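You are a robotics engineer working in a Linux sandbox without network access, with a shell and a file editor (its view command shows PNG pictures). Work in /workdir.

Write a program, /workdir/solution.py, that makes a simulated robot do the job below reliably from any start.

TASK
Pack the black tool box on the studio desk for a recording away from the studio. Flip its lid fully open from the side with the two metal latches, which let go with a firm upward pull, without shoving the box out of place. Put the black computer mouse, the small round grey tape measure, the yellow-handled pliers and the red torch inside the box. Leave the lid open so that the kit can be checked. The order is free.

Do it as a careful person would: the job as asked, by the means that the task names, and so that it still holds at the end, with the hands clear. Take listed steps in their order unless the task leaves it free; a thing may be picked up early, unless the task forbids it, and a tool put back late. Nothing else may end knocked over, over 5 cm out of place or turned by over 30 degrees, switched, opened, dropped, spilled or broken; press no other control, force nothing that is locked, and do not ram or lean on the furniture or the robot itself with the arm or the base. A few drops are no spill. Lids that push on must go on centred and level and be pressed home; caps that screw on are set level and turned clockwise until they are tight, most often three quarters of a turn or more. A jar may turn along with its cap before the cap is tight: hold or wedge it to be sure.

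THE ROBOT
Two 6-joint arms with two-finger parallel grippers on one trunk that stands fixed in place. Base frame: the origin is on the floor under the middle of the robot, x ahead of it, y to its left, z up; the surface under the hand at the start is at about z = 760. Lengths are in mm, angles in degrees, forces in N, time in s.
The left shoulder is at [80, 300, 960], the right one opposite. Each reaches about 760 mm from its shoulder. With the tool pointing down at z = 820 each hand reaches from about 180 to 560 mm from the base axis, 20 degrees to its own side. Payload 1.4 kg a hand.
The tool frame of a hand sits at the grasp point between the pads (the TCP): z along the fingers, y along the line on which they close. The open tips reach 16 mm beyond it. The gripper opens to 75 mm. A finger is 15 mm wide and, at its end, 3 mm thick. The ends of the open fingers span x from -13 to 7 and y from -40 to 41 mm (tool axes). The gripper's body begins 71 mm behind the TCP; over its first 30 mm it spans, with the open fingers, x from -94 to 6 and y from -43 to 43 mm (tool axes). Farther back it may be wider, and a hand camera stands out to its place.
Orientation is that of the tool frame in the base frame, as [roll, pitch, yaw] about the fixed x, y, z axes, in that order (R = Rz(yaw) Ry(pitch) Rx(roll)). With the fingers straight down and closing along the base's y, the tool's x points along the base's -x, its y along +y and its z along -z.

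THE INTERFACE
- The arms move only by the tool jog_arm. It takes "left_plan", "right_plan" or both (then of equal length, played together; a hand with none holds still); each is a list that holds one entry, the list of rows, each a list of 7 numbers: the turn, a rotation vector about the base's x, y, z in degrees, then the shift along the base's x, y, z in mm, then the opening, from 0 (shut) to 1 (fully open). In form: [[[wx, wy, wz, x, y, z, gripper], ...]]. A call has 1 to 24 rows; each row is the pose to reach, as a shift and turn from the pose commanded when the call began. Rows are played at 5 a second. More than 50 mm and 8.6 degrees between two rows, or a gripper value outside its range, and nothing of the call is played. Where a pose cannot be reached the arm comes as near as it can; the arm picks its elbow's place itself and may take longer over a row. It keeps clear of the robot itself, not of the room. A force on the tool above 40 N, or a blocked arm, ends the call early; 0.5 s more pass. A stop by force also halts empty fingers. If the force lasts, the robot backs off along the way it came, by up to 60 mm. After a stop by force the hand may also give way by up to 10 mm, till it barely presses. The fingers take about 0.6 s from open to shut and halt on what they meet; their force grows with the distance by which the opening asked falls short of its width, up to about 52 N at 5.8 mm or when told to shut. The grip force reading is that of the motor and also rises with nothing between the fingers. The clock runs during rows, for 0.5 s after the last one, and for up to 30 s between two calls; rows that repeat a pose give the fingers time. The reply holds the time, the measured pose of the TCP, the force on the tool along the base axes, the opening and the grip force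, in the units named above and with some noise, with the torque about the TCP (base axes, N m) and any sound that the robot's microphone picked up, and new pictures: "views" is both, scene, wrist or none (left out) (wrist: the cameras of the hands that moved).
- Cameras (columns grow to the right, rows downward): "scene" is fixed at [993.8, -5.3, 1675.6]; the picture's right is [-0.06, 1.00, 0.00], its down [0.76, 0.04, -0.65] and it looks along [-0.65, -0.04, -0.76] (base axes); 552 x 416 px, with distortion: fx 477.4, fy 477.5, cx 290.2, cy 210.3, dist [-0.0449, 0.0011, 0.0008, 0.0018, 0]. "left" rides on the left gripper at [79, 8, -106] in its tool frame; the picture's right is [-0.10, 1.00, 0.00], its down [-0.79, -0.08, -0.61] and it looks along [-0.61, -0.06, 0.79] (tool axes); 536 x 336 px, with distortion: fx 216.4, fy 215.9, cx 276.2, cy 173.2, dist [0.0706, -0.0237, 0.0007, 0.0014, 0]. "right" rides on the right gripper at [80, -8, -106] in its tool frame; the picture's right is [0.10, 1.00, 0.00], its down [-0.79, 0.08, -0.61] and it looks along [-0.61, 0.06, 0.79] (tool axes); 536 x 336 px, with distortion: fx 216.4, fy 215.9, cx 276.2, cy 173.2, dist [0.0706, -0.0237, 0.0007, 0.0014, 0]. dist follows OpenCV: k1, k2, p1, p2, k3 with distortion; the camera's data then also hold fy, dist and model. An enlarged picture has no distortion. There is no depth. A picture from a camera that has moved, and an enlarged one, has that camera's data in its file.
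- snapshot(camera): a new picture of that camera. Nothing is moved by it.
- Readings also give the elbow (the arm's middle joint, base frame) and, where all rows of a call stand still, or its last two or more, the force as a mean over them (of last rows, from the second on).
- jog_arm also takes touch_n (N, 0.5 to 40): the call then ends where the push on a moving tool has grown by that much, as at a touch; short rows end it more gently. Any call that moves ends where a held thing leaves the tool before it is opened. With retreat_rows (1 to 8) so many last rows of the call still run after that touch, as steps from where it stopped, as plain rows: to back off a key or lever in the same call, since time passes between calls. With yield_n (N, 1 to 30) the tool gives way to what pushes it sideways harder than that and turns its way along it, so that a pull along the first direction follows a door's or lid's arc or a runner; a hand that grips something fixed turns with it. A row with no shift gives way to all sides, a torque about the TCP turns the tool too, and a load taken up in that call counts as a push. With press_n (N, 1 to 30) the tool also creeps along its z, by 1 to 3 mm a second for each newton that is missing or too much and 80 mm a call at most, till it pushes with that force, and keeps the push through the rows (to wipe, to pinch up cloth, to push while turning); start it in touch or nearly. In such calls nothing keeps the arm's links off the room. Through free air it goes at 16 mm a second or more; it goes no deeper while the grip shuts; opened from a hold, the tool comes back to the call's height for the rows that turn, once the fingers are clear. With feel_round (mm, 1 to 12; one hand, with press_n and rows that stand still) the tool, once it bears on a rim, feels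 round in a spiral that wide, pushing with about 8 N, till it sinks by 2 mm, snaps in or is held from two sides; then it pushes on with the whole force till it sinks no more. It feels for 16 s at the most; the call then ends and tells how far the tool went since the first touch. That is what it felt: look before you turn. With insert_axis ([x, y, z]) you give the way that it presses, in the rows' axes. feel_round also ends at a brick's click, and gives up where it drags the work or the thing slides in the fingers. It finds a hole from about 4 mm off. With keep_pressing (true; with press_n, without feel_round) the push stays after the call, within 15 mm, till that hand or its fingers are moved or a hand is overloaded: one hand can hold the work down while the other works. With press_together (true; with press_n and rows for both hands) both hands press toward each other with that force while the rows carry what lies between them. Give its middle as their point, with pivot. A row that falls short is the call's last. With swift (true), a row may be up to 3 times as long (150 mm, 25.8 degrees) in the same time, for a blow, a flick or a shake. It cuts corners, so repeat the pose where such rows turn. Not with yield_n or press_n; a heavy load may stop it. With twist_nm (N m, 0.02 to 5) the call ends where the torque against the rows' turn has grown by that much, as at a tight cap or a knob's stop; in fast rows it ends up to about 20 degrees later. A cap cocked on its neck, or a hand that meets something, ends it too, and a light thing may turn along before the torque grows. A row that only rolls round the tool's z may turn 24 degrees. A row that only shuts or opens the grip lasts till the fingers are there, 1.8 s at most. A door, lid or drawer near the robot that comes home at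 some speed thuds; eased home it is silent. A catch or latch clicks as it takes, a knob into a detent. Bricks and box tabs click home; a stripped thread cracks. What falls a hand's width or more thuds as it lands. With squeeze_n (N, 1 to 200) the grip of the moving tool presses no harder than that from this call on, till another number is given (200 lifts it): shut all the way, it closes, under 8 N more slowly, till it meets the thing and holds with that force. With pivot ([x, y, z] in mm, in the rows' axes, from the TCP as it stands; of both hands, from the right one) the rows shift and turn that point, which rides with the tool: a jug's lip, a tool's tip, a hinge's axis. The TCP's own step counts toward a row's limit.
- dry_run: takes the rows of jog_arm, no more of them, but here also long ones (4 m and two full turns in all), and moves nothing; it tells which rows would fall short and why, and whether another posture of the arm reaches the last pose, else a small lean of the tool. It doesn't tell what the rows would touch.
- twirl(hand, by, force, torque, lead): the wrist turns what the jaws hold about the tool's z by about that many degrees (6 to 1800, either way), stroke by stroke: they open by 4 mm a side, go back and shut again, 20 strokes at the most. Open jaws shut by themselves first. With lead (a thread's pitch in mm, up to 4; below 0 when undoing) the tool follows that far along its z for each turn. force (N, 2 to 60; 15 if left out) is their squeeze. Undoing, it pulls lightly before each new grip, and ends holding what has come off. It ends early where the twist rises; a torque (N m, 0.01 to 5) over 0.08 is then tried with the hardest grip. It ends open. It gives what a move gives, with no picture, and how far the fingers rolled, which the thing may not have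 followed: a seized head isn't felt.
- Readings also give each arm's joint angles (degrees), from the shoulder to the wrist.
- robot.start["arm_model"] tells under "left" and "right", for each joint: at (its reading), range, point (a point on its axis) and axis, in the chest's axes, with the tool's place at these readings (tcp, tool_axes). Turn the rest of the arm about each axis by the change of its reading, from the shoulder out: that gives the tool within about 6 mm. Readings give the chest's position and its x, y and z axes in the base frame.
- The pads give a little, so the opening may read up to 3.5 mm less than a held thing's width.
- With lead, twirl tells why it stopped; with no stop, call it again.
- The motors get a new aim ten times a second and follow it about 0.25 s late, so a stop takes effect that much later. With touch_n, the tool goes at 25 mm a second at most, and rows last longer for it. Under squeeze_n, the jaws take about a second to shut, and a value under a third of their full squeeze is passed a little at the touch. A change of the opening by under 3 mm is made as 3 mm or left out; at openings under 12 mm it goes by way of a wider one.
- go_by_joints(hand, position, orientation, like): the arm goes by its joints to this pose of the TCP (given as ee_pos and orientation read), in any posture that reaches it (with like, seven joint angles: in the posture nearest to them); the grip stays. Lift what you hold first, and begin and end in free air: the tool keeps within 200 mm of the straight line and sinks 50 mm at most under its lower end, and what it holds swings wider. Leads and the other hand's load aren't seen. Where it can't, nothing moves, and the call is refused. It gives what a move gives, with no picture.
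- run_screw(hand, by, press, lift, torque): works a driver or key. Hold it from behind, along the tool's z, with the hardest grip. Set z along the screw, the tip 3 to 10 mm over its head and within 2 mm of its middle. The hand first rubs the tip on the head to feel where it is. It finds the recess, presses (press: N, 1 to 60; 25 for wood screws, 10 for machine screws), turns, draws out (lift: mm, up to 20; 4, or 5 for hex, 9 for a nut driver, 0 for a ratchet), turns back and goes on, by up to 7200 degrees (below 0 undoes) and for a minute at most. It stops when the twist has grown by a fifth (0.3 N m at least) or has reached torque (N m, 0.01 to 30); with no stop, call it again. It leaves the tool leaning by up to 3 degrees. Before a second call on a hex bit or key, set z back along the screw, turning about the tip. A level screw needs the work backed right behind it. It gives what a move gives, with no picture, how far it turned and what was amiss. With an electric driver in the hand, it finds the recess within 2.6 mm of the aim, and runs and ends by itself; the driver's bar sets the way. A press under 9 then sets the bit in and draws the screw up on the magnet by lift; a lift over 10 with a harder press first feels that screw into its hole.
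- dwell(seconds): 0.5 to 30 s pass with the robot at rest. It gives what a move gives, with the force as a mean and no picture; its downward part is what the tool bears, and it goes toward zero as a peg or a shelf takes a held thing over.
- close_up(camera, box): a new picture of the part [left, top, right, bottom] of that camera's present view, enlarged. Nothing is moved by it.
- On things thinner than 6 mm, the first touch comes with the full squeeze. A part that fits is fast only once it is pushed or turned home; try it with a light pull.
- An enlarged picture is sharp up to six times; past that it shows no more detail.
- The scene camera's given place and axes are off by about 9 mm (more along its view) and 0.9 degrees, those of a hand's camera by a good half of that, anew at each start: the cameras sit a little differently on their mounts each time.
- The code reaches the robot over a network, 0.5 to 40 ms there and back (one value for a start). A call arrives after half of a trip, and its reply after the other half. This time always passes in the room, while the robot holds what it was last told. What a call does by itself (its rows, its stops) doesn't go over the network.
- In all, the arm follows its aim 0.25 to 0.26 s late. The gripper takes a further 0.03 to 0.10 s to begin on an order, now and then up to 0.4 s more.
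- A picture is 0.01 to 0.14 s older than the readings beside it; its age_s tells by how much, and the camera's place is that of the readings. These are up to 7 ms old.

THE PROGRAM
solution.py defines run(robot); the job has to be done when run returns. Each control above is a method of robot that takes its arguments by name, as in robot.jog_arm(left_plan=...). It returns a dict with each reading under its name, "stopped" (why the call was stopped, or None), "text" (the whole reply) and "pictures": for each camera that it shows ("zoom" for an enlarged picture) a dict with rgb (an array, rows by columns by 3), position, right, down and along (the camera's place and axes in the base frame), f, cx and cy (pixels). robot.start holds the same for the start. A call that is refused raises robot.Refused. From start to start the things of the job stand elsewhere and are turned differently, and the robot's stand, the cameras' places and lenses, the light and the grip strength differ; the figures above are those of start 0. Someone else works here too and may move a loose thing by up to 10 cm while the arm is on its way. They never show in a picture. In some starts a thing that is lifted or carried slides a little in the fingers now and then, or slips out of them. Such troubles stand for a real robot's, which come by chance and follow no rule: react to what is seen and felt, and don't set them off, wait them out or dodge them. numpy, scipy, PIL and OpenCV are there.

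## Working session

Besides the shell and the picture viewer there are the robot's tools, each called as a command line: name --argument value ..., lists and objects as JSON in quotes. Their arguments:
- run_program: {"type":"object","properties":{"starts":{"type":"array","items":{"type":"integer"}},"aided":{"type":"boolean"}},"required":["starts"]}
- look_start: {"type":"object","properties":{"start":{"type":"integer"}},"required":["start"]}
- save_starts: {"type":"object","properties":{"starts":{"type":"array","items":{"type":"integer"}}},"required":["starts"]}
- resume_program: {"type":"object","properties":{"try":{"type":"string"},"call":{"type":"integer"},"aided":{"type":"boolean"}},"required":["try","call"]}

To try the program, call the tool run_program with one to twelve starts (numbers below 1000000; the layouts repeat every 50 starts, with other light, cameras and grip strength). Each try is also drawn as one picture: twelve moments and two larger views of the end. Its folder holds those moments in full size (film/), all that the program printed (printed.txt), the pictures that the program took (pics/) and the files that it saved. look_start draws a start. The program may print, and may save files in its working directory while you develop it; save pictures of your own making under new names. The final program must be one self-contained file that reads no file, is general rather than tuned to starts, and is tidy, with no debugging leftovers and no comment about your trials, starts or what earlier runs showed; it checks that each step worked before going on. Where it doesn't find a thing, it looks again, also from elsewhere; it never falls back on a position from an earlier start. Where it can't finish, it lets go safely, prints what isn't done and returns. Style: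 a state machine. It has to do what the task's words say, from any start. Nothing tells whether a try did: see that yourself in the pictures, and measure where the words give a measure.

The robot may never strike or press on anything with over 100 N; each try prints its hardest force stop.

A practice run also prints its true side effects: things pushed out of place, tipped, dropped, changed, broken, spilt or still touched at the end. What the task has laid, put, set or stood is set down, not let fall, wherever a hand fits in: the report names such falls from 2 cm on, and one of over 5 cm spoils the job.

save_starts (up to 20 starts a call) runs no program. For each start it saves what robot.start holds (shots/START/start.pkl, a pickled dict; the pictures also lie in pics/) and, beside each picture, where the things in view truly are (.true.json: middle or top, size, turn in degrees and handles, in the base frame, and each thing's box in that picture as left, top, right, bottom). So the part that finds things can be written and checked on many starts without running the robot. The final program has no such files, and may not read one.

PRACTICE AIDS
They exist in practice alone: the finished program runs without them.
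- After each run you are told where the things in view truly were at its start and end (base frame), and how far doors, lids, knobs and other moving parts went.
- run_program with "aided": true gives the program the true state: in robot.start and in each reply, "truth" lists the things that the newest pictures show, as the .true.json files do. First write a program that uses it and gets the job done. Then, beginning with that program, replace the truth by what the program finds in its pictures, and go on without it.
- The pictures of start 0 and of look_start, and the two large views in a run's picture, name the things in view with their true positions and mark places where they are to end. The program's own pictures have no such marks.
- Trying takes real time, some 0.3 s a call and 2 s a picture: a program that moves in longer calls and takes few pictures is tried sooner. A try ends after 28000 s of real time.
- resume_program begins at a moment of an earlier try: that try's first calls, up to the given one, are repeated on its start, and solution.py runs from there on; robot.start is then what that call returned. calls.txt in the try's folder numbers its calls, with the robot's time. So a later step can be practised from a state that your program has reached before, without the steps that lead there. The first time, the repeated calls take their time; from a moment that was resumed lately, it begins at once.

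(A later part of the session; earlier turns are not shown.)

```bash
cd /workdir; cat dev/p3_arm.py dev/p4_box.py
```

```text
# -------------------------------------------------------------------- arms

class Failed(Exception):
    """A step did not work; the state machine decides what follows."""


def jog(orders, **options):
    """Play equally long lists of poses on one or both arms; False after a stop or a row that fell short."""
    arms = list(orders)
    rows, last = [], [arm.aim for arm in arms]
    for poses in zip(*orders.values()):
        steps = [(new[0] - old[0], rotvec(new[1] @ old[1].T)) for new, old in zip(poses, last)]
        size = max(max(np.linalg.norm(shift) / 49, np.linalg.norm(swing) / 8.45) for shift, swing in steps)
        shares = [3 / max(size, 3)] if options.get("swift") else np.linspace(0, 1, int(size) + 2)[1:]
        rows += [[(old[0] + shift * t, rotmat(swing * t) @ old[1]) for old, (shift, swing) in zip(last, steps)] for t in shares]
        last = rows[-1]
    if len(arms) == 1 and arms[0].squeeze:
        options["squeeze_n"] = arms[0].squeeze
    for i in range(0, len(rows), 24):
        parts = dict(zip(arms, zip(*rows[i:i + 24])))
        plans = {arm.side + "_plan": [np.round([[*rotvec(axes @ arm.aim[1].T), *(tcp - arm.aim[0]), arm.opening / OPEN]
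                                                for tcp, axes in part], 4).tolist()] for arm, part in parts.items()}
        reply = arms[0].robot.jog_arm(**plans, **options)
        short = [int(row) for row in re.findall(r"out of reach.*?row (\d+)", reply["text"])]
        for arm in (arms[0], arms[0].other):
            arm.reply = reply
            if reply["stopped"]:
                arm.anchor()
            elif arm in parts:
                arm.aim, arm.goal = parts[arm][min(short, default=0) - 1], arm.q if short else arm.goal
        if reply["stopped"] or short:
            return False
    return True


class Arm:
    """One arm, moved in true joint angles: the readings plus the calibration."""

    FRICTION = np.array([0.12, 0.3, 0.25, 0.22, 0.27, 0.25])
    STIFFNESS = np.array([90.0, 90.0, 90.0, 12.0, 12.0, 12.0])
    WRIST_LEAD = 7.5

    def __init__(self, robot, side):
        self.robot, self.side, self.other = robot, side, None
        self.reply = robot.start
        self.calibration = Calibration()
        self.aim = reading_pose(self.reply, side)
        self.goal = self.q
        self.heading, self.trim = np.zeros(6), np.zeros(6)
        self.opening, self.squeeze = OPEN, None
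        self.load, self.weight = np.zeros((0, 4)), 0.0

    @property
    def q(self):
        return inverse(self.side, *reading_pose(self.reply, self.side), nearest=True) + self.calibration.values[:6]

    @property
    def pose(self):
        return forward(self.side, self.q)[:2]

    @property
    def miss(self):
        return self.pose[0] - forward(self.side, self.goal)[0]

    @property
    def width(self):
        return self.reply[self.side + "_gripper_width"]

    @property
    def balls(self):
        return np.vstack([hand_balls(max(self.opening, self.width)), self.load])

    def anchor(self):
        """Take the readings for the commanded pose."""
        self.aim, self.goal, self.trim = reading_pose(self.reply, self.side), self.q, np.zeros(6)

    def give(self, q, force, torque=(0, 0, 0)):
        """Degrees by which the order must lead each joint for the TCP to exert a force and a torque."""
        tcp, axes, _ = forward(self.side, q + np.vstack([np.zeros(6), np.degrees(0.001) * np.eye(6)]))
        effort = (tcp[1:] - tcp[0]) @ force + 1000 * np.radians(rotvec(axes[1:] @ axes[0].T)) @ torque
        lead = np.degrees(effort / self.STIFFNESS)
        return lead * self.WRIST_LEAD / max(*abs(lead[3:]), self.WRIST_LEAD)

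    def order(self, q, *effort):
        """The pose to ask for to get to a posture, ahead of friction and load."""
        self.heading = np.clip(self.heading + (q - self.goal) / 0.15, -1, 1)
        self.goal = q
        lead = self.trim + self.FRICTION * self.heading + self.give(q, *(effort or [self.weight * UP]))
        return forward(self.side, np.clip(q + lead - self.calibration.values[:6], Q_LOW, Q_HIGH))[:2]

    def play(self, postures, **options):
        return jog({self: [self.order(q) for q in postures]}, **options)

    def follow(self, line, step, **options):
        """Move along a dense line of postures, by about `step` mm a row."""
        tcp = forward(self.side, line)[0]
        length = np.maximum(np.linalg.norm(np.diff(tcp, axis=0), axis=1), 5.2 * np.linalg.norm(np.diff(line, axis=0), axis=1))
        run = np.r_[0, np.cumsum(length / np.broadcast_to(step, len(line))[1:] + 1e-9)]
        stops = np.linspace(0, run[-1], int(run[-1]) + 2)[1:]
        return self.play(np.stack([np.interp(stops, run, column) for column in line.T], 1), **options)

    def straight(self, tcp, axes=None, step=10.0, **options):
        start, start_axes, _ = forward(self.side, self.goal)
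        t = np.linspace(0, 1, 25)[:, None]
        swing = np.zeros(3) if axes is None else rotvec(axes @ start_axes.T)
        line = inverse(self.side, start + (tcp - start) * t, rotmat(swing * t) @ start_axes, nearest=True)
        return self.follow(np.clip(line, Q_LOW - 1, Q_HIGH + 1), step, **options)

    def settle(self, tolerance=1.5):
        """In free air, work off what sag and friction leave between the goal and the readings."""
        for _ in range(4):
            if np.linalg.norm(self.miss) < tolerance:
                break
            error = self.goal - self.q
            heading = np.where(abs(error) > 0.12, np.sign(error), self.heading)
            self.trim = np.clip(self.trim + np.where(heading * self.heading > 0, 0.8, 0.4) * error, -5, 5)
            self.heading = heading
            self.play([self.goal])

    def grip(self, opening, squeeze=None):
        self.opening, self.squeeze = float(np.clip(opening, 0, OPEN)), squeeze or self.squeeze
        jog({self: [self.aim] * 3})

    def look(self):
        view = View(self.side, {**self.reply, "pictures": self.robot.snapshot(camera=self.side)["pictures"]})
        view.position, view.axes = self.calibration.camera(view, self.calibration.values)
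        return view

    def solids(self, q=None, margin=0.0):
        """The arm as an obstacle to the other one."""
        hand = np.vstack([[(-5, 0, -5, 34), (-25, 0, -40, 52), (-44, 0, -95, 62), (65, 0, -113, 42)], self.load])
        centres, radii = arm_balls(self.side, self.q if q is None else q, hand)
        return [Balls(centres, radii + margin)]

    def route(self, goal, solids, margin=35.0):
        """A line of postures round the solids, closer to them only near a tight start or goal."""
        start, balls = self.goal, self.balls
        ends = np.array([start, goal])
        tight = clearance(self.side, ends, balls, solids) - 2

        def is_free(q):
            away = np.linalg.norm((q[:, None] - ends) * Q_WEIGHT, axis=-1)
            needed = np.minimum(wanted, (tight + 0.03 * wanted * np.maximum(away - 2, 0)).min(1))
            return (clearance(self.side, q, balls, solids) > needed) & (joint_room(q) > min(0, joint_room(ends).min() - 1))

        for wanted in (margin, margin / 2, margin / 5):
            path = find_path(start, goal, is_free)
            if path:
                return np.vstack([joint_line(a, b, 0.5) for a, b in zip(path, path[1:])])
        raise Failed("no free path for the %s arm" % self.side)

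    def travel(self, goal, solids, margin=35.0):
        tcp, axes = reading_pose(self.reply, self.side)
        if max(np.linalg.norm(tcp - self.aim[0]), 4 * np.linalg.norm(rotvec(axes @ self.aim[1].T))) > 15 + 8 * self.weight:
            note("  anchor", self.side, tcp - self.aim[0], rotvec(axes @ self.aim[1].T))  #D
            self.anchor()
        line = self.route(goal, solids, margin)
        self.trim = np.zeros(6)
        return self.follow(line, np.clip(clearance(self.side, line, self.balls, solids) * 0.8, 8, 40))


# ----------------------------------------------------------------- the box

class Box:
    """The tool box: its place (x, y, yaw) and its lid's angle."""

    HINGE = np.array([0.0, 106.0, 124.0])
    BAR_HEIGHT, LID_TOP, FLOOR, WIDE_OPEN = 191.0, 177.0, 4.0, 105.0
    INSIDE = np.array([190.0, 94.0])

    def __init__(self, place, angle=0.0):
        self.place, self.angle = np.array(place, float), angle

    @property
    def frame(self):
        return np.append(self.place[:2], DESK), about(2, self.place[2])

    @property
    def is_open(self):
        return self.angle > 98

    def contains(self, places):
        return (abs((places[..., :2] - self.place[:2]) @ self.frame[1][:2, :2]) < self.INSIDE).all(-1)

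    def lid_frame(self, angle):
        """The frame in which the lid, at any angle, keeps the coordinates it has when shut."""
        hinge, axes = pose_of(self.frame, self.HINGE, about(0, -np.asarray(angle, float)))
        return hinge - apply(axes, self.HINGE), axes

    @staticmethod
    def block(frame, centre, half, radius=0.0):
        return Solid(pose_of(frame, centre)[0], np.subtract(half, radius), frame[1], radius)

    def body(self):
        return [self.block(self.frame, (0, 0, 62), (199, 105, 62), 2)]

    def walls(self):
        return [self.block(self.frame, centre, half) for s in (-1, 1)
                for centre, half in (((0, 100 * s, 62), (199, 5, 62)), ((195 * s, 0, 62), (4, 105, 62)))]

    def lid(self, angle):
        return [self.block(self.lid_frame(angle), (0, 0, 150), (199, 105, 27), 10)]

    def bar(self, angle):
        return [self.block(self.lid_frame(angle), (0, 0, 187), (88, 12, 11), 6)]

    def skirt(self, angle):
        return [self.block(self.lid_frame(angle), (0, -102, 150), (199, 3, 27))]

    def lid_load(self, angle):
        """The force at the bar that carries the lid."""
        return 6.0 * np.cos(np.radians(angle + 16)) * self.lid_frame(angle / 2 + 10)[1][:, 2]

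    def solids(self):
        return (self.walls() if self.angle > 45 else self.body()) + self.lid(self.angle) + self.bar(self.angle)

    def agreement(self, views, states, sigma):
        """How well the views bear out states (x, y, yaw, lid angle) of the box."""
        body = frames(states)
        hinge, axes = pose_of(body, self.HINGE, about(0, -states[:, 3]))
        lid = hinge - apply(axes, self.HINGE), axes
        shapes = (RIM_EDGES, OPEN_LID_EDGES) if states[0, 3] > 45 else (BODY_EDGES, LID_EDGES)
        parts = [agreement(shape, "grey", sigma, views, *frame, margin=300) for shape, frame in zip(shapes, (body, lid))]
        return (np.mean(parts, 0) + np.min(parts, 0)) / 2

    def fit(self, views, reach, angles):
        """The best state within `reach` mm of the present place, and its score."""
        spread = np.array([reach, reach, reach / 3])
        low, high = np.append(self.place - spread, angles[0]), np.append(self.place + spread, angles[1])
        state = search(lambda x: self.agreement(views, x, 2.5), low, high, 150 * int(reach), 4)[0]
        for sigma in (1.2, 0.6):
            state, score = climb(lambda x: self.agreement(views, x, sigma), state[None], np.multiply(sigma, (4, 4, 1, 2)), 5, 6, 80, low, high)
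        return state, score


def room_and_gap(side, q, hand, solids, enough=25.0):
    """How comfortable postures are, in mm: the lesser of their joint room and their clearance."""
    value = np.minimum(3 * joint_room(q), enough)
    reached = value > 0
    if reached.any():
        value[reached] = np.minimum(value[reached], clearance(side, q[reached], hand, solids))
    return np.where(reached, value, value - 60)


def wrist_levers(side, q, way):
    """The torque in N m on each wrist joint from one newton on the fingertips."""
    tcp, axes, _ = forward(side, np.nan_to_num(q)[..., None, :] + 0.01 * np.eye(7, 6, -1)[[0, 4, 5, 6]])
    tips = (tcp + 16 * axes[..., 2]) @ way
    return np.degrees(tips[..., 1:] - tips[..., :1]) / 10


class Lift:
    """A way for one hand to hold the carry bar and raise the lid to an angle, with a load in N on the wrist."""

    LOW, HIGH = (-1, -45, -45, -48, -25), (1, 50, 45, 48, 25)

    def __init__(self, box, side, angle, solids, lean=0.0, load=0.0):
        self.box, self.side, self.angle, self.solids, self.lean, self.load = box, side, angle, solids, lean, load
        self.choice, self.value = search(self.score, self.LOW, self.HIGH, 1500, 5)

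    def poses(self, angle, back=0.0, choices=None):
        flip, tilt, first_lean, last_lean, along = (self.choice if choices is None else choices).T
        lean = first_lean + (last_lean - first_lean) * np.asarray(angle) / self.angle
        axes = about(0, lean) @ tool_axes(180 * (flip > 0), tilt)
        point = np.multiply.outer(along, (1, 0, 0)) + self.box.BAR_HEIGHT * UP
        back = back + straddle(point, axes, 24, self.box.LID_TOP + 1)
        return pose_of(self.box.lid_frame(angle), point - axes[..., 2] * back[..., None], axes)

    def posture(self, angle, back=0.0, choices=None):
        return inverse(self.side, *self.poses(angle, back, choices))

    def score(self, choices):
        hand, values = hand_balls(45)[12:], []
        steps = [(angle, 0) for angle in np.linspace(0, self.angle, int(self.angle / 20) + 2)] + [(0, 30), (self.angle, 30)]
        for angle, back in steps:
            solids = self.solids + self.box.body() + self.box.lid(angle)
            values.append(room_and_gap(self.side, self.posture(angle, back, choices), hand, solids, 18) + (back > 0) * 6)
        _, tilt, first_lean, last_lean, along = (choices - (0, 0, self.lean, self.lean, 0)).T
        strain = (tilt / 25) ** 2 + (first_lean / 18) ** 2 + (last_lean / 22) ** 2 + (along / 15) ** 2
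        torque = self.load * abs(wrist_levers(self.side, self.posture(0, 0, choices), UP)).max(-1)
        strain += 15 * np.maximum(torque - 1.1, 0) ** 2
        return np.min(values, 0) - strain - ((choices[:, 2] - choices[:, 3]) / 30) ** 2


class Push:
    """A way for the shut fingers of the other hand to get under the raised lid and push it over."""

    LOW, HIGH = (-60, -140, -60, -60, -35, -20, -180), (60, 140, 60, 60, 20, 40, 180)
    LAST = 88.0

    def __init__(self, box, side, wedge, solids, holder):
        self.box, self.side, self.wedge, self.solids, self.holder = box, side, wedge, solids, holder
        self.first = wedge / 2
        self.choice, self.value = search(self.score, self.LOW, self.HIGH, 4000, 7)

    def poses(self, angle, back=0.0, choices=None):
        choices = self.choice if choices is None else choices
        share = ((np.asarray(angle) - self.first) / (self.LAST - self.first))[..., None]
        along, heading, rise = np.moveaxis(choices[..., 0:6:2] * (1 - share) + choices[..., 1:6:2] * share, -1, 0)
        depth = np.interp(angle, (30, 75), (0, 46)) + 0 * along
        tip = pose_of(self.box.lid_frame(angle), np.stack([along, 0 * along - 68 + depth / 5, 124 + depth], -1))[0]
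        axes = tool_axes(self.box.place[2] + 90 + heading, 90 + rise) @ about(2, choices[..., 6])
        return tip - axes[..., 2] * (16 + back), axes

    def posture(self, angle, back=0.0, choices=None):
        return inverse(self.side, *self.poses(angle, back, choices))

    def score(self, choices):
        hand, box, values = hand_balls(0), self.box, []
        fixed = self.solids + box.body()
        for back in (0, 35, 70):
            solids = fixed + self.holder + box.lid(self.wedge) + (box.lid(0) if back == 70 else [])
            values.append(room_and_gap(self.side, self.posture(self.first, back, choices), hand, solids))
        values.append(room_and_gap(self.side, self.posture(self.wedge, 0, choices), hand, fixed + self.holder))
        for angle in np.linspace(self.wedge, self.LAST, 6):
            q = self.posture(angle, 0, choices)
            values.append(room_and_gap(self.side, q, hand[18:], fixed + box.lid(angle)) + 8)
            if angle > 55:
                values.append(room_and_gap(self.side, q, hand[:18], box.skirt(angle)) + 8)
        return np.min(values, 0) - 0.04 * abs(choices[:, 2:4]).sum(1) - 0.01 * abs(choices[:, :2]).sum(1)


class Blow:
    """A brisk stroke of the shut fingers that jerks the latches open while the other hand has the carry bar.

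    The box is lighter than the latches' hold, so a steady pull alone mostly lifts it whole.
    Each level holds the rows of the hand on the bar and those of the striking one, from mild to hard,
    as shifts in mm toward the hinge and upward.
    """

    def __init__(self, box, side, solids):
        self.box, self.side, self.solids = box, side, solids
        self.choice, self.value = search(self.score, self.LOW, self.HIGH, 5000, 8)

    def posture(self, shift, choices=None, height=None):
        """The posture with the fingertips shifted from the touch, when the box hangs by `height`."""
        origin, axes = self.box.frame
        frame = origin + (self.HANG if height is None else height) * UP, axes
        q = inverse(self.side, *pose_of(frame, *self.touch(self.choice if choices is None else choices)))
        return swung(self.side, q, axes[:, 1:] @ shift)

    def score(self, choices):
        hand, way = hand_balls(0), [self.posture(shift, choices) for shift in ((0, 0), self.START, *self.PASSES)]
        values = [room_and_gap(self.side, q, hand[18:], self.box.solids(), 15) for q in way[:2]]
        values += [room_and_gap(self.side, q, hand, self.solids, 15) for q in way]
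        rate = np.nan_to_num(np.linalg.norm(way[1] - way[0], axis=-1)) / np.linalg.norm(self.START)
        levers = wrist_levers(self.side, way[0], self.box.frame[1][:, 1:] @ unit(self.START))
        give = 1000 * (levers ** 2 / Arm.STIFFNESS[3:]).sum(-1)
        return np.min(values, 0) - self.strain(choices) - 5 * give - 10 * np.maximum(rate - 0.3, 0)


class Flick(Blow):
    """Upward, under the lip between the two latches, with the box hanging just over the desk."""

    LOW, HIGH = (-20, -75, -15, -180), (20, 75, 30, 180)
    HANG, LEAN, TUG, START, CLEAR = 36.0, 0.0, (15, 90), (-2, -52), (-42, -20)
    PASSES = (18, 95), (-42, 75), CLEAR
    LEVELS = tuple((tugs, [(18, 93), (-42, 75)]) for tugs in ([(0, -20), (0, -36)], [(-25, -75), (0, -20)], [(-48, -135), (0, 0)])) + (
        ([(48, 12), (-25, -115), (0, 0)], [(20, -66), (55, 75), (-30, 95)]),)
    TIP = np.array([(x + t * widen, s * (3 + 6 * t), 16 - 30 * t)
                    for x, widen in ((-8, -18), (-1, -8), (6, 2)) for s in (-1, 1) for t in np.linspace(0, 1.2, 37)])

    def hook(self, choices):
        """Tool axes, the spot of the fingertips that meets the lip, and how steeply they slope off it there."""
        axes = tool_axes(90 + choices[..., 1], 90 - choices[..., 2]) @ about(2, choices[..., 3])
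        x, y, z = np.moveaxis(self.TIP @ np.swapaxes(axes, -1, -2), -1, 0)
        depth = y.max(-1, keepdims=True) - y
        low, top, high = ((z - 8 * np.maximum(depth - d, 0)).max(-1) for d in (2.5, 4.5, 5.5))
        return axes, np.stack([x[..., ::37].mean(-1), y.max(-1), top], -1), np.degrees(np.arctan2(high - low, 3))

    def touch(self, choices):
        axes, spot, _ = self.hook(choices)
        return np.multiply.outer(choices[..., 0], (1, 0, 0)) + (0, -103, 126) - spot, axes

    def strain(self, choices):
        return (choices[:, 0] / 8) ** 2 + 0.4 * np.maximum(self.hook(choices)[2] - 15, 0)


class Knock(Blow):
    """Level, on the wall under the hinge: for latches that face away, out of the arms' reach."""

    LOW, HIGH = (-120, -60, -10, -180), (120, 60, 60, 180)
    HANG, LEAN, TUG, START, CLEAR = 0.0, -8.0, (80, 118), (75, 0), (75, 0)
    PASSES = ((-50, 0),)
    LEVELS = tuple(([yank, (-25, 0)], [(-72, 4), (70, 0)]) for yank in ((48, 62), (64, 84), (80, 118))) + (
        ([(40, -65), (105, 65), (-28, 0)], [(88, 0), (-58, 12), (30, 0)]),)

    def touch(self, choices):
        axes = tool_axes(choices[..., 1] - 90, 90 - choices[..., 2]) @ about(2, choices[..., 3])
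        return np.multiply.outer(choices[..., 0], (1, 0, 0)) + (0, 104, 118) - 16 * axes[..., 2], axes

    def strain(self, choices):
        return 6 + (choices[:, 0] / 30) ** 2 + (choices[:, 1] / 25) ** 2 + ((choices[:, 2] - 10) / 15) ** 2
```

```bash
cd /workdir; cat dev/p5_things.py; cat dev/tail_log.py dev/mkck.py
```

```text
# -------------------------------------------------------------- the things

class Kind:
    """A kind of thing: its look, the score that shows it is there, its bulk and how it is gripped.

    The grip is `width` wide, at `height`, within `along` of the middle, and may lean sideways by `lean`.
    """

    def __init__(self, name, look, sure, balls, width, height, along, lean, weight):
        self.name, self.look, self.sure, self.balls = name, look, sure, np.array(balls, float)
        self.width, self.height, self.along, self.lean, self.weight = width, height, along, lean, weight
        self.opening, self.near = min(width + 26, OPEN), 0.2

    def fits(self, width):
        return abs(width - self.width) < 12


PLIERS = Kind("pliers", Look(pliers_shape(), "yellow"), 0.52,
              [(x, y, 8, 8) for x in (-78, -50, -22, 6) for y in (-20, 20)] + [(x, 0, 8, 8) for x in (35, 58, 80)],
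              46, 8, (-12, 8), 4, 2.0)
TORCH = Kind("torch", Look(torch_shape(), "red"), 0.42,
             [(x, 0, 15 + (x + 70) / 30, 15) for x in (-68, -45, -22, 0, 22)] + [(45, 0, 22, 22), (64, 0, 22, 22)],
             31, 17, (-22, 14), 30, 1.7)
MOUSE = Kind("mouse", Look(mouse_shape(), clear=(78, 54)), 0.38,
             [(x, y, 19, 19) for x in (-37, -12, 12, 37) for y in (-12, 12)], 63, 17, (-10, 6), 8, 1.0)
TAPE = Kind("tape measure", Look(tape_shape(), clear=(58, 40)), 0.34,
            [(x, y, z, 6) for x in (-29, 29) for y in (-10, 10) for z in (6, 61)] + [(x, 0, z, 16) for x in (-17, 17) for z in (17, 50)],
            32, 36, (-4, 4), 12, 1.5)
KINDS = [PLIERS, TORCH, MOUSE, TAPE]
REGION = (170, -560), (720, 440)


class Thing:
    """A thing of the kit and where it is thought to be."""

    def __init__(self, kind):
        self.kind, self.forms, self.place, self.tries = kind, [kind], None, 0
        self.seen = self.waits = self.held = self.packed = False

    @property
    def frame(self):
        return np.append(self.place[:2], DESK + self.packed * Box.FLOOR), about(2, self.place[2])

    def solids(self):
        return [Balls(pose_of(self.frame, self.kind.balls[:, :3])[0], self.kind.balls[:, 3] + 1)]


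def backed(tcp, axes, back, up=0.0):
    """A pose drawn back along the fingers and raised."""
    return tcp - axes[..., 2] * np.asarray(back)[..., None] + up * UP, axes


def comfort(count, checks):
    """A score for the least of several margins; a check is made only on rows that the earlier ones left some hope."""
    margin = np.full(count, 18.0)
    for check in checks:
        rows = np.flatnonzero(margin > -15)
        if len(rows):
            margin[rows] = np.minimum(margin[rows], check(rows))
        margin[margin <= -15] -= 5
    return np.interp(margin, (-400, -12, 0, 4, 12, 18), (-450, -60, -12, 4, 16, 20))


def hand_margin(side, tcp, axes, opening, solids):
    """The arm's room in mm at poses; the fingertips may come closer to things than the rest, and touch the desk."""
    hand = hand_balls(opening)
    tips = tcp[:, None] + hand[:12, :3] @ np.swapaxes(axes, 1, 2)
    return np.minimum(room_and_gap(side, inverse(side, tcp, axes), hand[12:], solids),
                      gap(tips, hand[:12, 3], [solid for solid in solids if solid is not DESK_TOP]) + 5)


class Reach:
    """Poses (x, y, z in the box; yaw, tilt, lean) in which a hand gets deep into the open box."""

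    LOW, HIGH = (-170, -75, 0, -190, -45, -50), (170, 75, 125, 190, 72, 50)

    def __init__(self, box, side, solids):
        def score(x):
            tcp, axes = self.pose(box, x)
            margin = hand_margin(side, tcp, axes, 55, solids + box.solids())
            return 2 * np.minimum(margin, 12) - 0.6 * np.maximum(x[:, 2], 20) - 0.1 * abs(x[:, 5])

        points = RANDOM.uniform(self.LOW, self.HIGH, (120000, 6))
        points = points[joint_room(inverse(side, *self.pose(box, points))) > -1][:6000]
        points = np.vstack([points, self.LOW])
        points = points[peaks(points, score(points), 35, 120)]
        points, values = polish(score, points, (20, 12, 14, 10, 9, 9), 8, 24, self.LOW, self.HIGH)
        self.points = points[values > values.max() - 22]

    @staticmethod
    def pose(box, x):
        return pose_of(box.frame, x[..., :3])[0], tool_axes(*x[..., 3:].T)


class Move:
    """A way for one hand to take a thing and to set it down elsewhere.

    Its first choices are the grip: which way round, tilt, lean, place along the thing, and the height to look from.
    """

    WAY_OUT = ((0, 0), (22, 0), (22, 45))

    def __init__(self, thing, side, solids):
        self.thing, self.kind, self.side, self.solids = thing, thing.kind, side, solids
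        self.low = (-1, -50, -self.kind.lean, self.kind.along[0], 35)
        self.high = (1, 62, self.kind.lean, self.kind.along[1], 90)
        self.choice, self.value, self.anywhere, self.early = None, -np.inf, False, False

    def grip(self, choices):
        """TCP and tool axes in the thing's frame."""
        flip, tilt, lean, along = choices.T[:4]
        axes = tool_axes(180 * (flip > 0), tilt, lean)
        point = np.multiply.outer(along, (1, 0, 0)) + self.kind.height * UP
        return backed(point, axes, straddle(point, axes, self.kind.width + 8, 1.5))

    def hold(self):
        return pose_of(self.thing.frame, *self.grip(self.choice))

    def load(self, choices):
        """Centres of the held thing's balls in the tool frame."""
        tcp, axes = self.grip(choices)
        return (self.kind.balls[:, :3] - tcp[..., None, :]) @ axes

    def strain(self, choices):
        _, tilt, lean, along, hover = choices.T[:5]
        low, high = self.kind.along
        return ((tilt - 5) / 22) ** 2 + 4 * (lean / self.kind.lean) ** 2 + 8 * ((along - (low + high) / 2) / (high - low)) ** 2 + (90 - hover) / 20

    def pick_checks(self, frame, choices, solids):
        def check(rows, share, opening):
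            return hand_margin(self.side, *backed(tcp[rows], axes[rows], share * choices[rows, 4]), opening, solids)

        tcp, axes = pose_of(frame, *self.grip(choices))
        return [functools.partial(check, share=share, opening=self.kind.opening if share < 1 else OPEN) for share in (0, 1, 0.5)]

    def place_checks(self, tcp, axes, load):
        def check(rows, back, up):
            at, turned = backed(tcp[rows], axes[rows], back, up)
            centres = at[:, None] + load[rows] @ np.swapaxes(turned, 1, 2)
            return np.minimum(hand_margin(self.side, at, turned, self.kind.width + 12, self.solids),
                              gap(centres, self.kind.balls[:, 3], hard) + 6)

        hard = [solid for solid in self.solids if isinstance(solid, Solid) and solid is not DESK_TOP]
        return [functools.partial(check, back=back, up=up) for back, up in self.WAY_OUT]

    def picks(self, choices):
        return [] if self.anywhere else self.pick_checks(self.thing.frame, choices, self.solids)

    def seek(self, targets, low, high, spread):
        """Search all choices, starting from the given targets and from the grips that are within reach."""
        low, high = np.array(self.low + low, float), np.array(self.high + high, float)
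        grips = RANDOM.uniform(self.low, self.high, (1500, 5))
        values = comfort(len(grips), self.picks(grips)) - self.strain(grips) / 2
        if values.max() > -45:
            grips = grips[values > values.max() - 16]
            points = np.clip(np.c_[grips[RANDOM.choice(len(grips), len(targets))], targets], low, high)
            spread = np.r_[0.3, 10, 0.3 * self.kind.lean, 6, 12, spread]
            points = points[peaks(points / spread, self.score(points), 3, 16)]
            points = polish(self.score, points, spread, 7, 36, low, high)[0]
            self.choice, self.value = climb(self.score, points, 0.5 * spread, 8, 4, 200, low, high)


class Packing(Move):
    """Into the open box; its further choices are the hand's pose there."""

    WAY_OUT = ((0, 0), (22, 0), (22, 50), (22, 110))

    def __init__(self, thing, side, solids, box, reach, packed, anywhere=False):
        super().__init__(thing, side, solids + box.solids())
        self.box, self.packed, self.anywhere = box, packed, anywhere
        spread = np.array([14, 10, 8, 7, 7, 6])
        targets = reach.points[RANDOM.choice(len(reach.points), 4000)]
        targets = targets + RANDOM.normal(size=targets.shape) * spread * RANDOM.uniform(0, 1.5, (len(targets), 1))
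        self.seek(targets, Reach.LOW, Reach.HIGH, spread)

    def target(self, choices):
        """The hand's pose, raised till the thing clears the box's floor and what lies there, and the thing's fall."""
        (tcp, axes), radii = Reach.pose(self.box, choices[..., 5:]), self.kind.balls[:, 3]
        centres = tcp[..., None, :] + self.load(choices) @ np.swapaxes(axes, -1, -2)
        floor = DESK + self.box.FLOOR
        rise = np.maximum((floor + radii - centres[..., 2]).max(-1), straddle(tcp, axes, self.kind.width + 8, floor) * -axes[..., 2, 2])
        for other in self.packed:
            offsets = other.centres - centres[..., None, :]
            overlap = (radii[:, None] + other.radii) ** 2 - (offsets[..., :2] ** 2).sum(-1)
            rise = np.maximum(rise, np.where(overlap > 0, offsets[..., 2] + np.sqrt(abs(overlap)), 0).max((-1, -2)))
        return tcp + rise[..., None] * UP, axes, centres[..., 2].mean(-1) + rise - floor - self.kind.balls[:, 2].mean()

    def score(self, choices):
        tcp, axes, fall = self.target(choices)
        load, (origin, turned) = self.load(choices), self.box.frame
        inside = abs((tcp[:, None] + load @ np.swapaxes(axes, 1, 2) - origin) @ turned)[..., :2]
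        checks = [lambda rows: (self.box.INSIDE - inside - self.kind.balls[:, 3:]).min((1, 2)) + 9]
        checks += self.place_checks(tcp, axes, load) + self.picks(choices)
        if self.kind is TAPE:
            fall = fall + np.interp(abs(choices[:, 10] - choices[:, 2]), (10, 25), (0, 17))
        cost = np.interp(fall, (0, 15, 34, 44, 200), (0, 6, 17, 32, 400))
        depth = 0.012 * abs(tcp[:, 1] - arm_base(self.side)[1])
        return comfort(len(choices), checks) - self.strain(choices) - cost + depth


class Staging(Move):
    """To a spot on the desk from which a packing move can take it; its further choices are that place."""

    def __init__(self, thing, side, solids, packing, early=False):
        super().__init__(thing, side, solids)
        self.packing, self.early = packing, early
        low, high = (235, -420, -190), (600, 300, 190)
        self.seek(RANDOM.uniform(low, high, (9000, 3)), low, high, (20, 20, 12))

    def spot(self, choices):
        return np.concatenate([choices[..., 5:7], DESK + 0 * choices[..., 7:]], -1), about(2, choices[..., 7])

    def target(self, choices):
        return (*pose_of(self.spot(choices), *self.grip(choices)), 0.0)

    def score(self, choices):
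        (origin, turned), packing = self.spot(choices), self.packing
        centres = origin[:, None] + self.kind.balls[:, :3] @ np.swapaxes(turned, 1, 2)
        others = [solid for solid in packing.solids + self.solids if solid is not DESK_TOP]
        checks = [lambda rows: gap(centres, self.kind.balls[:, 3], others) - 8]
        checks += packing.pick_checks((origin, turned), np.tile(packing.choice, (len(choices), 1)), packing.solids)
        checks += self.place_checks(*self.target(choices)[:2], self.load(choices))
        checks += self.picks(choices)
        return comfort(len(choices), checks) - self.strain(choices) - 0.008 * np.linalg.norm(choices[:, 5:7] - self.thing.place[:2], axis=1)


# ---- dev only
import pickle, time, traceback, io, base64, zlib
np.set_printoptions(precision=1, suppress=True, linewidth=220)
VERBOSE = globals().get('VERBOSE', 1); DEV_PATIENCE = globals().get("DEV_PATIENCE", 4)
class Logged:
    def __init__(s, r): s.r = r; s.start = r.start; s.Refused = r.Refused; s.log = []; s.T = {t['name']: t for t in r.start.get('truth', [])}; s.n = 0; s.watch = False; s.marks = []; s.ck = []; s.aided = 'truth' in r.start; s.T0 = dict(s.T)
    def __getattr__(s, name):
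        def f(**kw):
            if s.watch and name == 'jog_arm': kw = dict(kw, views='scene')
            r = getattr(s.r, name)(**kw); s.n += 1
            s.log.append((name, kw, {k: ({c: p for c, p in v.items() if c != 'scene'} if k == 'pictures' else v) for k, v in dict(r).items()}))
            s.T.update({t['name']: t for t in r.get('truth', [])})
            if r.get('stopped'): print('  call', s.n, 'STOP', r['stopped'].split(' (the readings')[0].split('; the comm')[0][11:])
            for l in r.get('text', '').split('\n'):
                if 'sound' in l or 'hear' in l or 'leant' in l: print('  call', s.n, l)
                if 'out of reach' in l: print('  call', s.n, l[:5], 'SHORT', l[l.index('(row'):][:90])
            return r
        return f
    def save(s): pickle.dump((dict(s.start), s.log), open('log.pkl', 'wb')); pickle.dump(s.ck, open('ckpt.pkl', 'wb'))
def note(*a, level=1):
    if level <= VERBOSE: print(*[round(float(x), 2) if isinstance(x, (float, np.floating)) or isinstance(x, np.ndarray) and x.ndim == 0 else x for x in a])
def watch(job, *a, level=1):
    R = job.robot
    if level > VERBOSE: return
    if not R.aided: return note(R.n, *a)
    R.snapshot(camera='scene'); L, T, T0 = R.T['tool box lid'], R.T['tool box'], R.T0['tool box']
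    note(R.n, *a, '| lid', L['now'], 'z', int(L['pivot'][2]) - 884, int(L['handles'][0][2]) - 890, 'box', ((np.array(T['centre']) - T0['centre']) @ job.box.frame[1])[:2], T['yaw'] - T0['yaw'])
TRUE = {'mouse': ('computer mouse', 90), 'tape measure': ('tape measure', 0), 'torch': ('torch', 0), 'pliers': ('pliers', 0)}
def truth(job, thing, place=None):
    R = job.robot
    if not R.aided: return ''
    name, turn = TRUE[thing.kind.name]; R.T.pop(name, None)
    for cam in ('scene', job.move.side if job.move else 'right'):
        if name not in R.T: R.snapshot(camera=cam)
    if name not in R.T: return 'unseen'
    T = R.T[name]; p = np.array([*T['centre'][:2], T['yaw'] + turn])
    return 'true z %s tilt %s %s' % (np.array(T['foot_top_z']) - 760, T['tilt'], '' if place is None else wrap(p - place))
def offset(job, thing):
    name, turn = TRUE[thing.kind.name]; T = job.robot.T.get(name)
    return wrap(np.array([*T['centre'][:2], T['yaw'] + turn]) - thing.place) if T else ''
def _named(name): return globals()[name]
class _P(pickle.Pickler):
    def persistent_id(s, o):
        if isinstance(o, Logged): return 'robot'
        if isinstance(o, Kind): return 'kind:' + o.name
        if isinstance(o, View): return 'view'
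        if o is DESK_TOP: return 'class:DESK_TOP'
        if isinstance(o, dict) and 'left_ee_pos' in o: return 'reply'
        if isinstance(o, type) and globals().get(o.__name__) is o and o.__module__ == Job.__module__: return 'class:' + o.__name__
def checkpoint(job, state):
    if job.robot.log and job.robot.log[-1][0] != 'jog_arm': job.robot.dwell(seconds=0.5)
    f = io.BytesIO(); _P(f, 2).dump((job, state, job.robot.T0)); job.robot.ck.append((job.robot.n, state, f.getvalue(), (job.robot.log[-1][2] if job.robot.log else job.robot.start)['t'])); job.robot.save()
    if state == globals().get('END'): raise SystemExit
    note('==', job.robot.n, state, 't', round(job.arms['left'].reply.get('t', 0)), level=2 if state in ('choose', 'put', 'check', 'pick') else 1)
def resumed(job, state):
    R = job.robot
    if 'STATES' not in globals() or R.start['t'] == 0: return job, state
    _, STATE, CALL = min(STATES, key=lambda s: abs(s[0] - R.start['t']))
    R.base = CALL
    class U(pickle.Unpickler):
        def persistent_load(s, p): return R if p == 'robot' else R.start if p == 'reply' else None if p == 'view' else globals()[p[6:]] if p.startswith('class:') else [k for k in ALL_KINDS if k.name == p[5:]][0]
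    old, state, R.T0 = U(io.BytesIO(zlib.decompress(base64.b85decode(STATE)))).load(); R.n = CALL; R.T = {**R.T0, **R.T}
    for side, arm in old.arms.items(): arm.__dict__ = {**job.arms[side].__dict__, **arm.__dict__}
    for a in old.things: a.__dict__ = {**job.things[0].__dict__, 'seen': True, 'forms': [t for t in job.things if t.kind.name == a.kind.name][0].forms, **a.__dict__}
    old.things.sort(key=lambda t: [k.name for k in KINDS].index(t.kind.name))
    for k, v in globals().get('FIX', {}).get(CALL, {}).items(): [t for t in old.things if t.kind.name == k][0].place = np.array(v, float)
    old.__dict__ = {**job.__dict__, **old.__dict__}; old.views = []
    old.__dict__.update(globals().get('SET', {}))
    if old.home is None: old.home = old.box.place.copy()
    return old, globals().get('BEGIN', 'choose' if state == 'done' else state)
ALL_KINDS = [v for v in globals().values() if isinstance(v, Kind)] + KINDS
_run = run
def run(robot):
    robot = Logged(robot)
    try: _run(robot)
    except SystemExit: pass
    except Exception: traceback.print_exc()
    finally: robot.save()
# usage: mkck.py RUN | RUN:INDEX ... -> dev/state.py ; prints the calls to resume from
import sys,pickle,zlib,base64
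out=[]
for a in sys.argv[1:]:
    run,*i=a.split(':'); ck=pickle.load(open('/workdir/runs/'+run+'/ckpt.pkl','rb'))
    if not i: print(run,[(i,c[0],c[1]) for i,c in enumerate(ck)]); continue
    n,s,b,*t=ck[int(i[0])]; t=t[0] if t else pickle.load(open('/workdir/runs/'+run+'/log.pkl','rb'))[1][n-1][2]['t']
    out.append((t,base64.b85encode(zlib.compress(b)).decode(),n)); print('resume',run,'call',n,s,t)
if out: open('/workdir/dev/state.py','w').write('\nSTATES=%r\n'%out)
```

```bash
cd /workdir; cat dev/p2_eye.py dev/p2c_find.py
```

```text
# ---------------------------------------------------------------- pictures

GRIPPER_OUTLINE = np.array([(210, 128), (232, 128), (240, 245), (310, 245), (312, 135), (342, 135),
                            (480, 260), (470, 336), (80, 336), (70, 255)])
CHANNELS = {"grey": ((1 / 3, 1 / 3, 1 / 3), 0.012), "red": ((1, -0.7, -0.3), 0.07), "yellow": ((0.4, 0.6, -1), 0.07)}


def blur(image, sigma):
    return cv2.GaussianBlur(image, (0, 0), sigma)


def reading_pose(reply, side):
    return (np.array(reply[side + "_ee_pos"], float),
            Rotation.from_euler("xyz", reply[side + "_orientation"], degrees=True).as_matrix())


class View:
    """A hand camera's picture without distortion; `position` and `axes` are set by the calibration."""

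    def __init__(self, side, reply):
        picture = reply["pictures"][side]
        tcp, tool = reading_pose(reply, side)
        self.side, self.q = side, inverse(side, tcp, tool, nearest=True)
        self.position = np.array(picture["position"], float)
        self.axes = np.stack([picture["right"], picture["down"], picture["along"]], 1).astype(float)
        self.mount = (tool.T @ (self.position - tcp), tool.T @ self.axes)
        self.focal = np.array([picture["f"], picture.get("fy", picture["f"])], float)
        self.middle = np.array([picture["cx"], picture["cy"]], float)
        lens = np.array([[self.focal[0], 0, self.middle[0]], [0, self.focal[1], self.middle[1]], [0, 0, 1]])
        height, width = picture["rgb"].shape[:2]
        maps = cv2.initUndistortRectifyMap(lens, np.array(picture.get("dist", np.zeros(5)), float), None, lens,
                                           (width, height), cv2.CV_32FC1)
        self.rgb = cv2.remap(np.ascontiguousarray(picture["rgb"]), *maps, cv2.INTER_CUBIC, None, cv2.BORDER_REPLICATE)
        self.mask = ((maps[0] > 2) & (maps[0] < width - 3) & (maps[1] > 2) & (maps[1] < height - 3)).astype(np.uint8)
        cv2.fillPoly(self.mask, [GRIPPER_OUTLINE], 0)
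        self.fields = {}

    def pixels(self, points):
        seen = (points - self.position) @ self.axes
        return (seen[..., :2] / np.maximum(seen[..., 2:], 1) * self.focal + self.middle).astype(np.float32)

    def shows(self, points, screens=(), margin=15):
        pixels = self.pixels(points)
        inside = ((pixels > -margin) & (pixels < np.add(self.mask.shape[::-1], margin))).all(1)
        return inside & ~np.any([screen.hides(self.position, points) for screen in screens], 0)

    def field(self, channel, sigma):
        if (channel, sigma) not in self.fields:
            self.fields[channel, sigma] = edge_field(self.edges(channel), self.mask, sigma)
        return self.fields[channel, sigma]

    def slopes(self, channel):
        image = blur(np.log(self.rgb.astype(np.float32) + 10) @ np.float32(CHANNELS[channel][0]), 0.9)
        return cv2.Scharr(image, -1, 1, 0) / 32, cv2.Scharr(image, -1, 0, 1) / 32

    def edges(self, channel):
        """Edge strength times (cos, sin) of twice the edge's angle, so that its polarity does not matter."""
        gx, gy = self.slopes(channel)
        norm = 3.0 * blur(gx * gx + gy * gy, 3.5) + CHANNELS[channel][1] ** 2
        return np.dstack([(gx * gx - gy * gy) / norm, 2 * gx * gy / norm])

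    def busy(self):
        """How much goes on near each pixel, beside the mask."""
        square = np.hypot(*self.slopes("grey")) ** 2
        return np.dstack([blur(square / (square + 0.06 ** 2), 2) * self.mask, self.mask]).astype(np.float32)

    def features(self):
        """Rays and descriptors of the picture's distinctive points."""
        grey = (255 * np.sqrt(self.rgb.mean(2) / 255)).astype(np.uint8)
        points, found = cv2.SIFT_create(1500, contrastThreshold=0.012).detectAndCompute(grey, self.mask)
        if len(points) < 2:
            return np.zeros((2, 3)), np.zeros((2, 128), np.float32)
        flat = (np.array([point.pt for point in points]) - self.middle) / self.focal
        return np.c_[flat, np.ones(len(flat))], np.sqrt(found / found.sum(1, keepdims=True))


# ------------------------------------------------------------ edge matching
# A shape is a table of edge pieces: point, tangent, facing, rounding radius
# and the cosine down to which the piece faces the camera.

def edge(corners, facing, radius=0.0, limit=0.1, step=10.0):
    """Pieces along a polyline; `facing` is a direction or a function of the points."""
    corners = np.array(corners, float)
    run = np.r_[0, np.cumsum(np.linalg.norm(np.diff(corners, axis=0), axis=1))]
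    stops = np.linspace(0, run[-1], max(int(round(run[-1] / step)), 1) + 1)
    ends = np.stack([np.interp(stops, run, column) for column in corners.T], 1)
    points = (ends[1:] + ends[:-1]) / 2
    faces = unit(facing(points) if callable(facing) else np.tile(facing, (len(points), 1)))
    return np.c_[points, unit(np.diff(ends, axis=0)), faces, np.tile([radius, limit], (len(points), 1))]


def mirrored(shape, axis):
    flip = np.ones(11)
    flip[[axis, axis + 3, axis + 6]] = -1
    return np.vstack([shape, shape * flip])


def edge_field(edges, mask, sigma):
    soft = blur(edges * mask[..., None], sigma) * (1 + sigma * sigma) ** 0.4 if sigma else edges * mask[..., None]
    return np.dstack([soft, mask]).astype(np.float32)


def project_edges(shape, centres, axes, view):
    """Pixels, picture normals and weights of a shape's pieces, for a stack of poses."""
    shape = shape.astype(np.float32)
    point, tangent, facing, (radius, limit) = shape[:, :3], shape[:, 3:6], shape[:, 6:9], shape[:, 9:].T
    back = np.swapaxes(axes, -1, -2)
    ray = point - apply(back, view.position - centres).astype(np.float32)[:, None]
    depth = np.sqrt(np.einsum("nek,nek->ne", ray, ray))
    normal = np.cross(tangent, ray)
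    length = np.sqrt(np.einsum("nek,nek->ne", normal, normal)) + 1e-6
    side = np.einsum("nek,ek->ne", normal, facing) / length
    shown = np.where(radius > 0, abs(side), -np.einsum("nek,ek->ne", ray, facing) / depth) > limit
    to_camera = (back @ view.axes).astype(np.float32)
    seen = (ray + normal * (np.sign(side) * radius / length)[..., None]) @ to_camera
    normal = (normal @ to_camera)[..., :2]
    pixels = seen[..., :2] / np.maximum(seen[..., 2:], 1) * np.float32(view.focal) + np.float32(view.middle)
    return pixels, normal, shown * length / depth * np.minimum(1, 330 / depth)


def edge_support(shape, centres, axes, view, field):
    """For each piece of the shape: how much edge the picture shows along it, and how much it could show."""
    pixels, normal, weight = project_edges(shape, centres, axes, view)
    found = cv2.remap(field, pixels, None, cv2.INTER_LINEAR)
    nx, ny = normal[..., 0], normal[..., 1]
    along = (found[..., 0] * (nx * nx - ny * ny) + found[..., 1] * 2 * nx * ny) / (nx * nx + ny * ny + 1e-6)
    return weight * along, weight * found[..., 2]


# ------------------------------------------------------------------ shapes
# A thing's frame has its origin on the surface under it and x along its length.

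def arc(centre, radius, plane, start=0, end=360):
    angle = np.radians(np.linspace(start, end, 25))
    return np.array(centre) + radius * (np.outer(np.cos(angle), np.eye(3)[plane[0]]) + np.outer(np.sin(angle), np.eye(3)[plane[1]]))


def fourfold(*pieces):
    return mirrored(mirrored(np.vstack(pieces), 0), 1)


def mouse_shape():
    core = np.vstack([arc((29, 0, 10), 11, (0, 1), 0, 90), [(5, 10, 17)], arc((-24.3, 0, 16), 13.8, (0, 1), 90, 180)])
    outline = edge(core, lambda p: p * [1, 1, 0] - np.clip(p, [-24.3, 0, 0], [29, 0, 0]), 16, 0, step=8)
    wheel = edge([(17.5, 0, 32.5), (17.5, 3.7, 32.5), (36, 3.7, 29.5), (36, 0, 29.5)], UP, limit=0.3, step=5)
    return mirrored(np.vstack([outline, wheel]), 1)


def tape_shape():
    hub = np.array([0, 0, 33.5])
    rim = edge(arc(hub + [0, 16, 0], 25, (0, 2), -50, 230), lambda p: unit((p - hub) * [1, 0, 1]) + [0, 1, 0], 4.5, 0.5, step=14)
    face = edge(arc(hub + [0, 17.5, 0], 28, (0, 2)), (0, 1, 0), limit=0.25, step=14)
    ends = [edge([hub - [0, 12, 0], hub + [0, 12, 0]], (s, 0, 0), 34.3, 0.3, step=8) for s in (-1, 1)]
    return np.vstack([mirrored(np.vstack([rim, face]), 1)] + ends)


def torch_shape():
    return mirrored(np.vstack([edge([(-78, 0, 15), (18, 0, 18.5)], (0, 1, 0), 16, 0, step=16),
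                               edge([(45, 0, 22), (80, 0, 22)], (0, 1, 0), 22.5, 0, step=12),
                               edge([(-76, 0, 15), (-76, 12, 15)], (-1, 0, 0), 8, 0, step=6),
                               edge([(74, 0, 22), (74, 18, 22)], (1, 0, 0), 10, 0, step=9)]), 1)


def pliers_shape():
    grips = [edge([(-80, 20.5, 8), (-35, 20.7, 8), (12, 15.4, 8)], (0, s, 0), 7.9, 0, step=16) for s in (-1, 1)]
    return mirrored(np.vstack(grips + [edge([(-83.6, 16.5, 8), (-83.6, 24.5, 8)], (-1, 0, 0), 2, 0, step=4),
                                       edge([(16.4, 10.4, 8), (16.4, 19.4, 8)], (1, 0, 0), 2, 0, step=4)]), 1)


# The box's x runs along its hinge, its y from the latches to the hinge.
BODY_EDGES = fourfold(edge([(0, 98.5, 0), (120, 98.5, 0)], (0, 1, 0), step=30),
                      edge([(193.5, 0, 0), (193.5, 80, 0)], (1, 0, 0), step=27),
                      edge([(178, 81.8, 15), (183.3, 87.1, 120)], (1, 1, 0), 16.7, 0.6, step=26),
                      edge([(0, 103.9, 123), (85, 103.9, 123)], (0, 1, 0), step=21),
                      edge([(150, 103.9, 123), (180, 103.9, 123)], (0, 1, 0), step=30),
                      edge([(198.6, 0, 123), (198.6, 85, 123)], (1, 0, 0), step=21))
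LID_EDGES = fourfold(edge([(0, 92.3, 161.7), (175, 92.3, 161.7)], (0, 1, 1), 10.9, 0.6, step=25),
                     edge([(187.7, 0, 161.7), (187.7, 80, 161.7)], (1, 0, 1), 10.9, 0.6, step=20),
                     edge([(99.7, 0, 178.4), (99.7, 55, 178.4)], UP, step=27),
                     edge([(179.7, 0, 178.4), (179.7, 55, 178.4)], UP, step=27),
                     edge([(108, 63.7, 178.4), (170, 63.7, 178.4)], UP, step=21),
                     edge([(0, 5.5, 191.5), (60, 5.5, 191.5)], (0, 1, 0), 5.5, 0.4, step=12))
RIM_EDGES = fourfold(edge([(0, 102.5, 123.5), (180, 102.5, 123.5)], UP, limit=0.2, step=20),
                     edge([(197.5, 0, 123.5), (197.5, 85, 123.5)], UP, limit=0.2, step=14))
OPEN_LID_EDGES = np.vstack([LID_EDGES, RIM_EDGES * np.where(np.arange(11) == 8, -1, 1)])
LATCH_EDGES = mirrored(np.vstack([
    edge([(94, -105.5, 108), (132, -105.5, 108), (132, -105.5, 143), (94, -105.5, 143), (94, -105.5, 108)], (0, -1, 0), step=12),
    edge([(0, -101, 129), (32, -101, 129)], (0, -1, 0.3), step=12),
    edge([(110, 104.4, 125), (148, 104.4, 125)], (0, 1, 0.3), step=6)]), 0)


# ----------------------------------------------------------------- finding

def frames(places, level=DESK):
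    """Origins and axes of places given as (x, y, yaw)."""
    return np.c_[places[:, :2], np.full(len(places), level)], about(2, places[:, 2])


def agreement(shape, channel, sigma, views, origins, axes, screens=(), margin=15):
    """For each pose, how well the views bear the shape out; a few strong edges count less than a whole outline."""
    found, shown = total = np.zeros((2, len(origins), len(shape)), np.float32)
    middles = origins + apply(axes, shape[:, :3].mean(0))
    for view in views:
        seen = np.flatnonzero(view.shows(middles, screens, margin))
        for part in np.split(seen, np.arange(1500, len(seen), 1500)) if len(seen) else ():
            total[:, part] += edge_support(shape, origins[part], axes[part], view, view.field(channel, sigma))
    support = 1 - np.exp(-4 * np.maximum(found / (shown + 0.05), -0.2))
    return (support * np.sqrt(shown)).sum(1) / (np.sqrt(shown).sum(1) + 0.35 * len(shape))


class Look:
    """How a kind of thing shows in pictures; `clear` are the half sizes of an oval of plain desk round it."""

    def __init__(self, shape, channel="grey", clear=None, step=(9, 9, 15)):
        self.shape, self.channel, self.step = shape, channel, np.array(step, float)
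        self.ring = None if clear is None else arc((0, 0, 0), 1, (0, 1))[1::2] * (*clear, 0)

    def clutter(self, views, origins, axes, screens):
        total = np.tile([0.3, 1.0], (len(origins), 1))
        for view in views if self.ring is not None else ():
            seen = np.flatnonzero(view.shows(origins + 20 * UP, screens))
            for part in np.split(seen, np.arange(9000, len(seen), 9000)) if len(seen) else ():
                pixels = view.pixels(origins[part, None] + self.ring @ np.swapaxes(axes[part], 1, 2))
                total[part] += cv2.remap(view.busy, pixels, None, cv2.INTER_LINEAR).sum(1)
        return np.maximum(total[:, 0] / total[:, 1] - 0.3, 0)

    def score(self, views, places, sigma, screens=(), level=DESK, tidy=0.6):
        poses = frames(places, level)
        value = agreement(self.shape[::1 + (sigma > 2)], self.channel, sigma, views, *poses, screens)
        return value - tidy * self.clutter(views, *poses, screens) if tidy else value

    def refine(self, views, places, screens=(), level=DESK, keep=8):
        """The best distinct places (x, y, yaw) near the given ones, with their scores, best first."""
        for sigma, spread, count in ((1.2, 0.6 * self.step, 3 * keep), (0.6, 2.0, keep)):
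            places = polish(lambda x: self.score(views, x, sigma, screens, level, 0), places, spread, 5, 40)[0]
            values = self.score(views, places, sigma, screens, level)
            best = np.argsort(-values)[:count] if sigma > 1 else peaks(places[:, :2], values, 40, count)
            places, values = places[best], values[best]
        return list(zip(places, values))

    def adjust(self, views, place):
        """The best place very near a known one, and its score."""
        bounds = place - (14, 14, 4), place + (14, 14, 4)
        for sigma, spread in ((1.2, (7, 7, 2)), (0.6, (2, 2, 1))):
            place = climb(lambda x: self.score(views, x, sigma, tidy=0), place[None], spread, 5, 6, 100, *bounds)[0]
        return place, self.score(views, place[None], 0.6)[0]

    def locate(self, views, low, high, screens=(), level=DESK, tries=60, allowed=None):
        """The best places between two corners that lie outside the screens."""
        places = grid(*map(np.arange, (*low, 0), (*np.add(high, 1), 180), self.step))
        places = places[allowed(places)] if allowed else places
        for screen in screens:
            places = places[screen.distance(frames(places, level + 10)[0]) > 10]
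        if not len(places):
            return [(np.zeros(3), -1.0)]
        values = self.score(views, places, 2.5, screens, level, 0.4)
        places = places[peaks(places[:, :2], values, 3 * self.step[0], tries)]
        reverse = 2 * apply(about(2, places[:, 2]), self.shape[:, :3].mean(0) * (1, 1, 0)) + (0, 0, 180)
        return self.refine(views, np.vstack([places, places + reverse]), screens, level)


def round_shape(rings, walls):
    """An upright vessel from its rings (height, radius) and straight walls (from, to, radius)."""
    return np.vstack([edge(arc((0, 0, z), r, (0, 1)), UP, limit=-2, step=14) for z, r in rings]
                     + [edge([(0, 0, a), (0, 0, b)], (s, 0, 0), r, -1, step=14) for a, b, r in walls for s in (-1, 1)])


BOX_LOOK = Look(np.vstack([BODY_EDGES, LID_EDGES]), step=(14, 14, 5))
CUP_LOOK = Look(round_shape([(92, 38)], [(8, 88, 38)]), step=(7, 7, 180))
BOTTLE_LOOK = Look(round_shape([(212, 15)], [(10, 150, 32), (195, 212, 15)]), step=(7, 7, 180))
```

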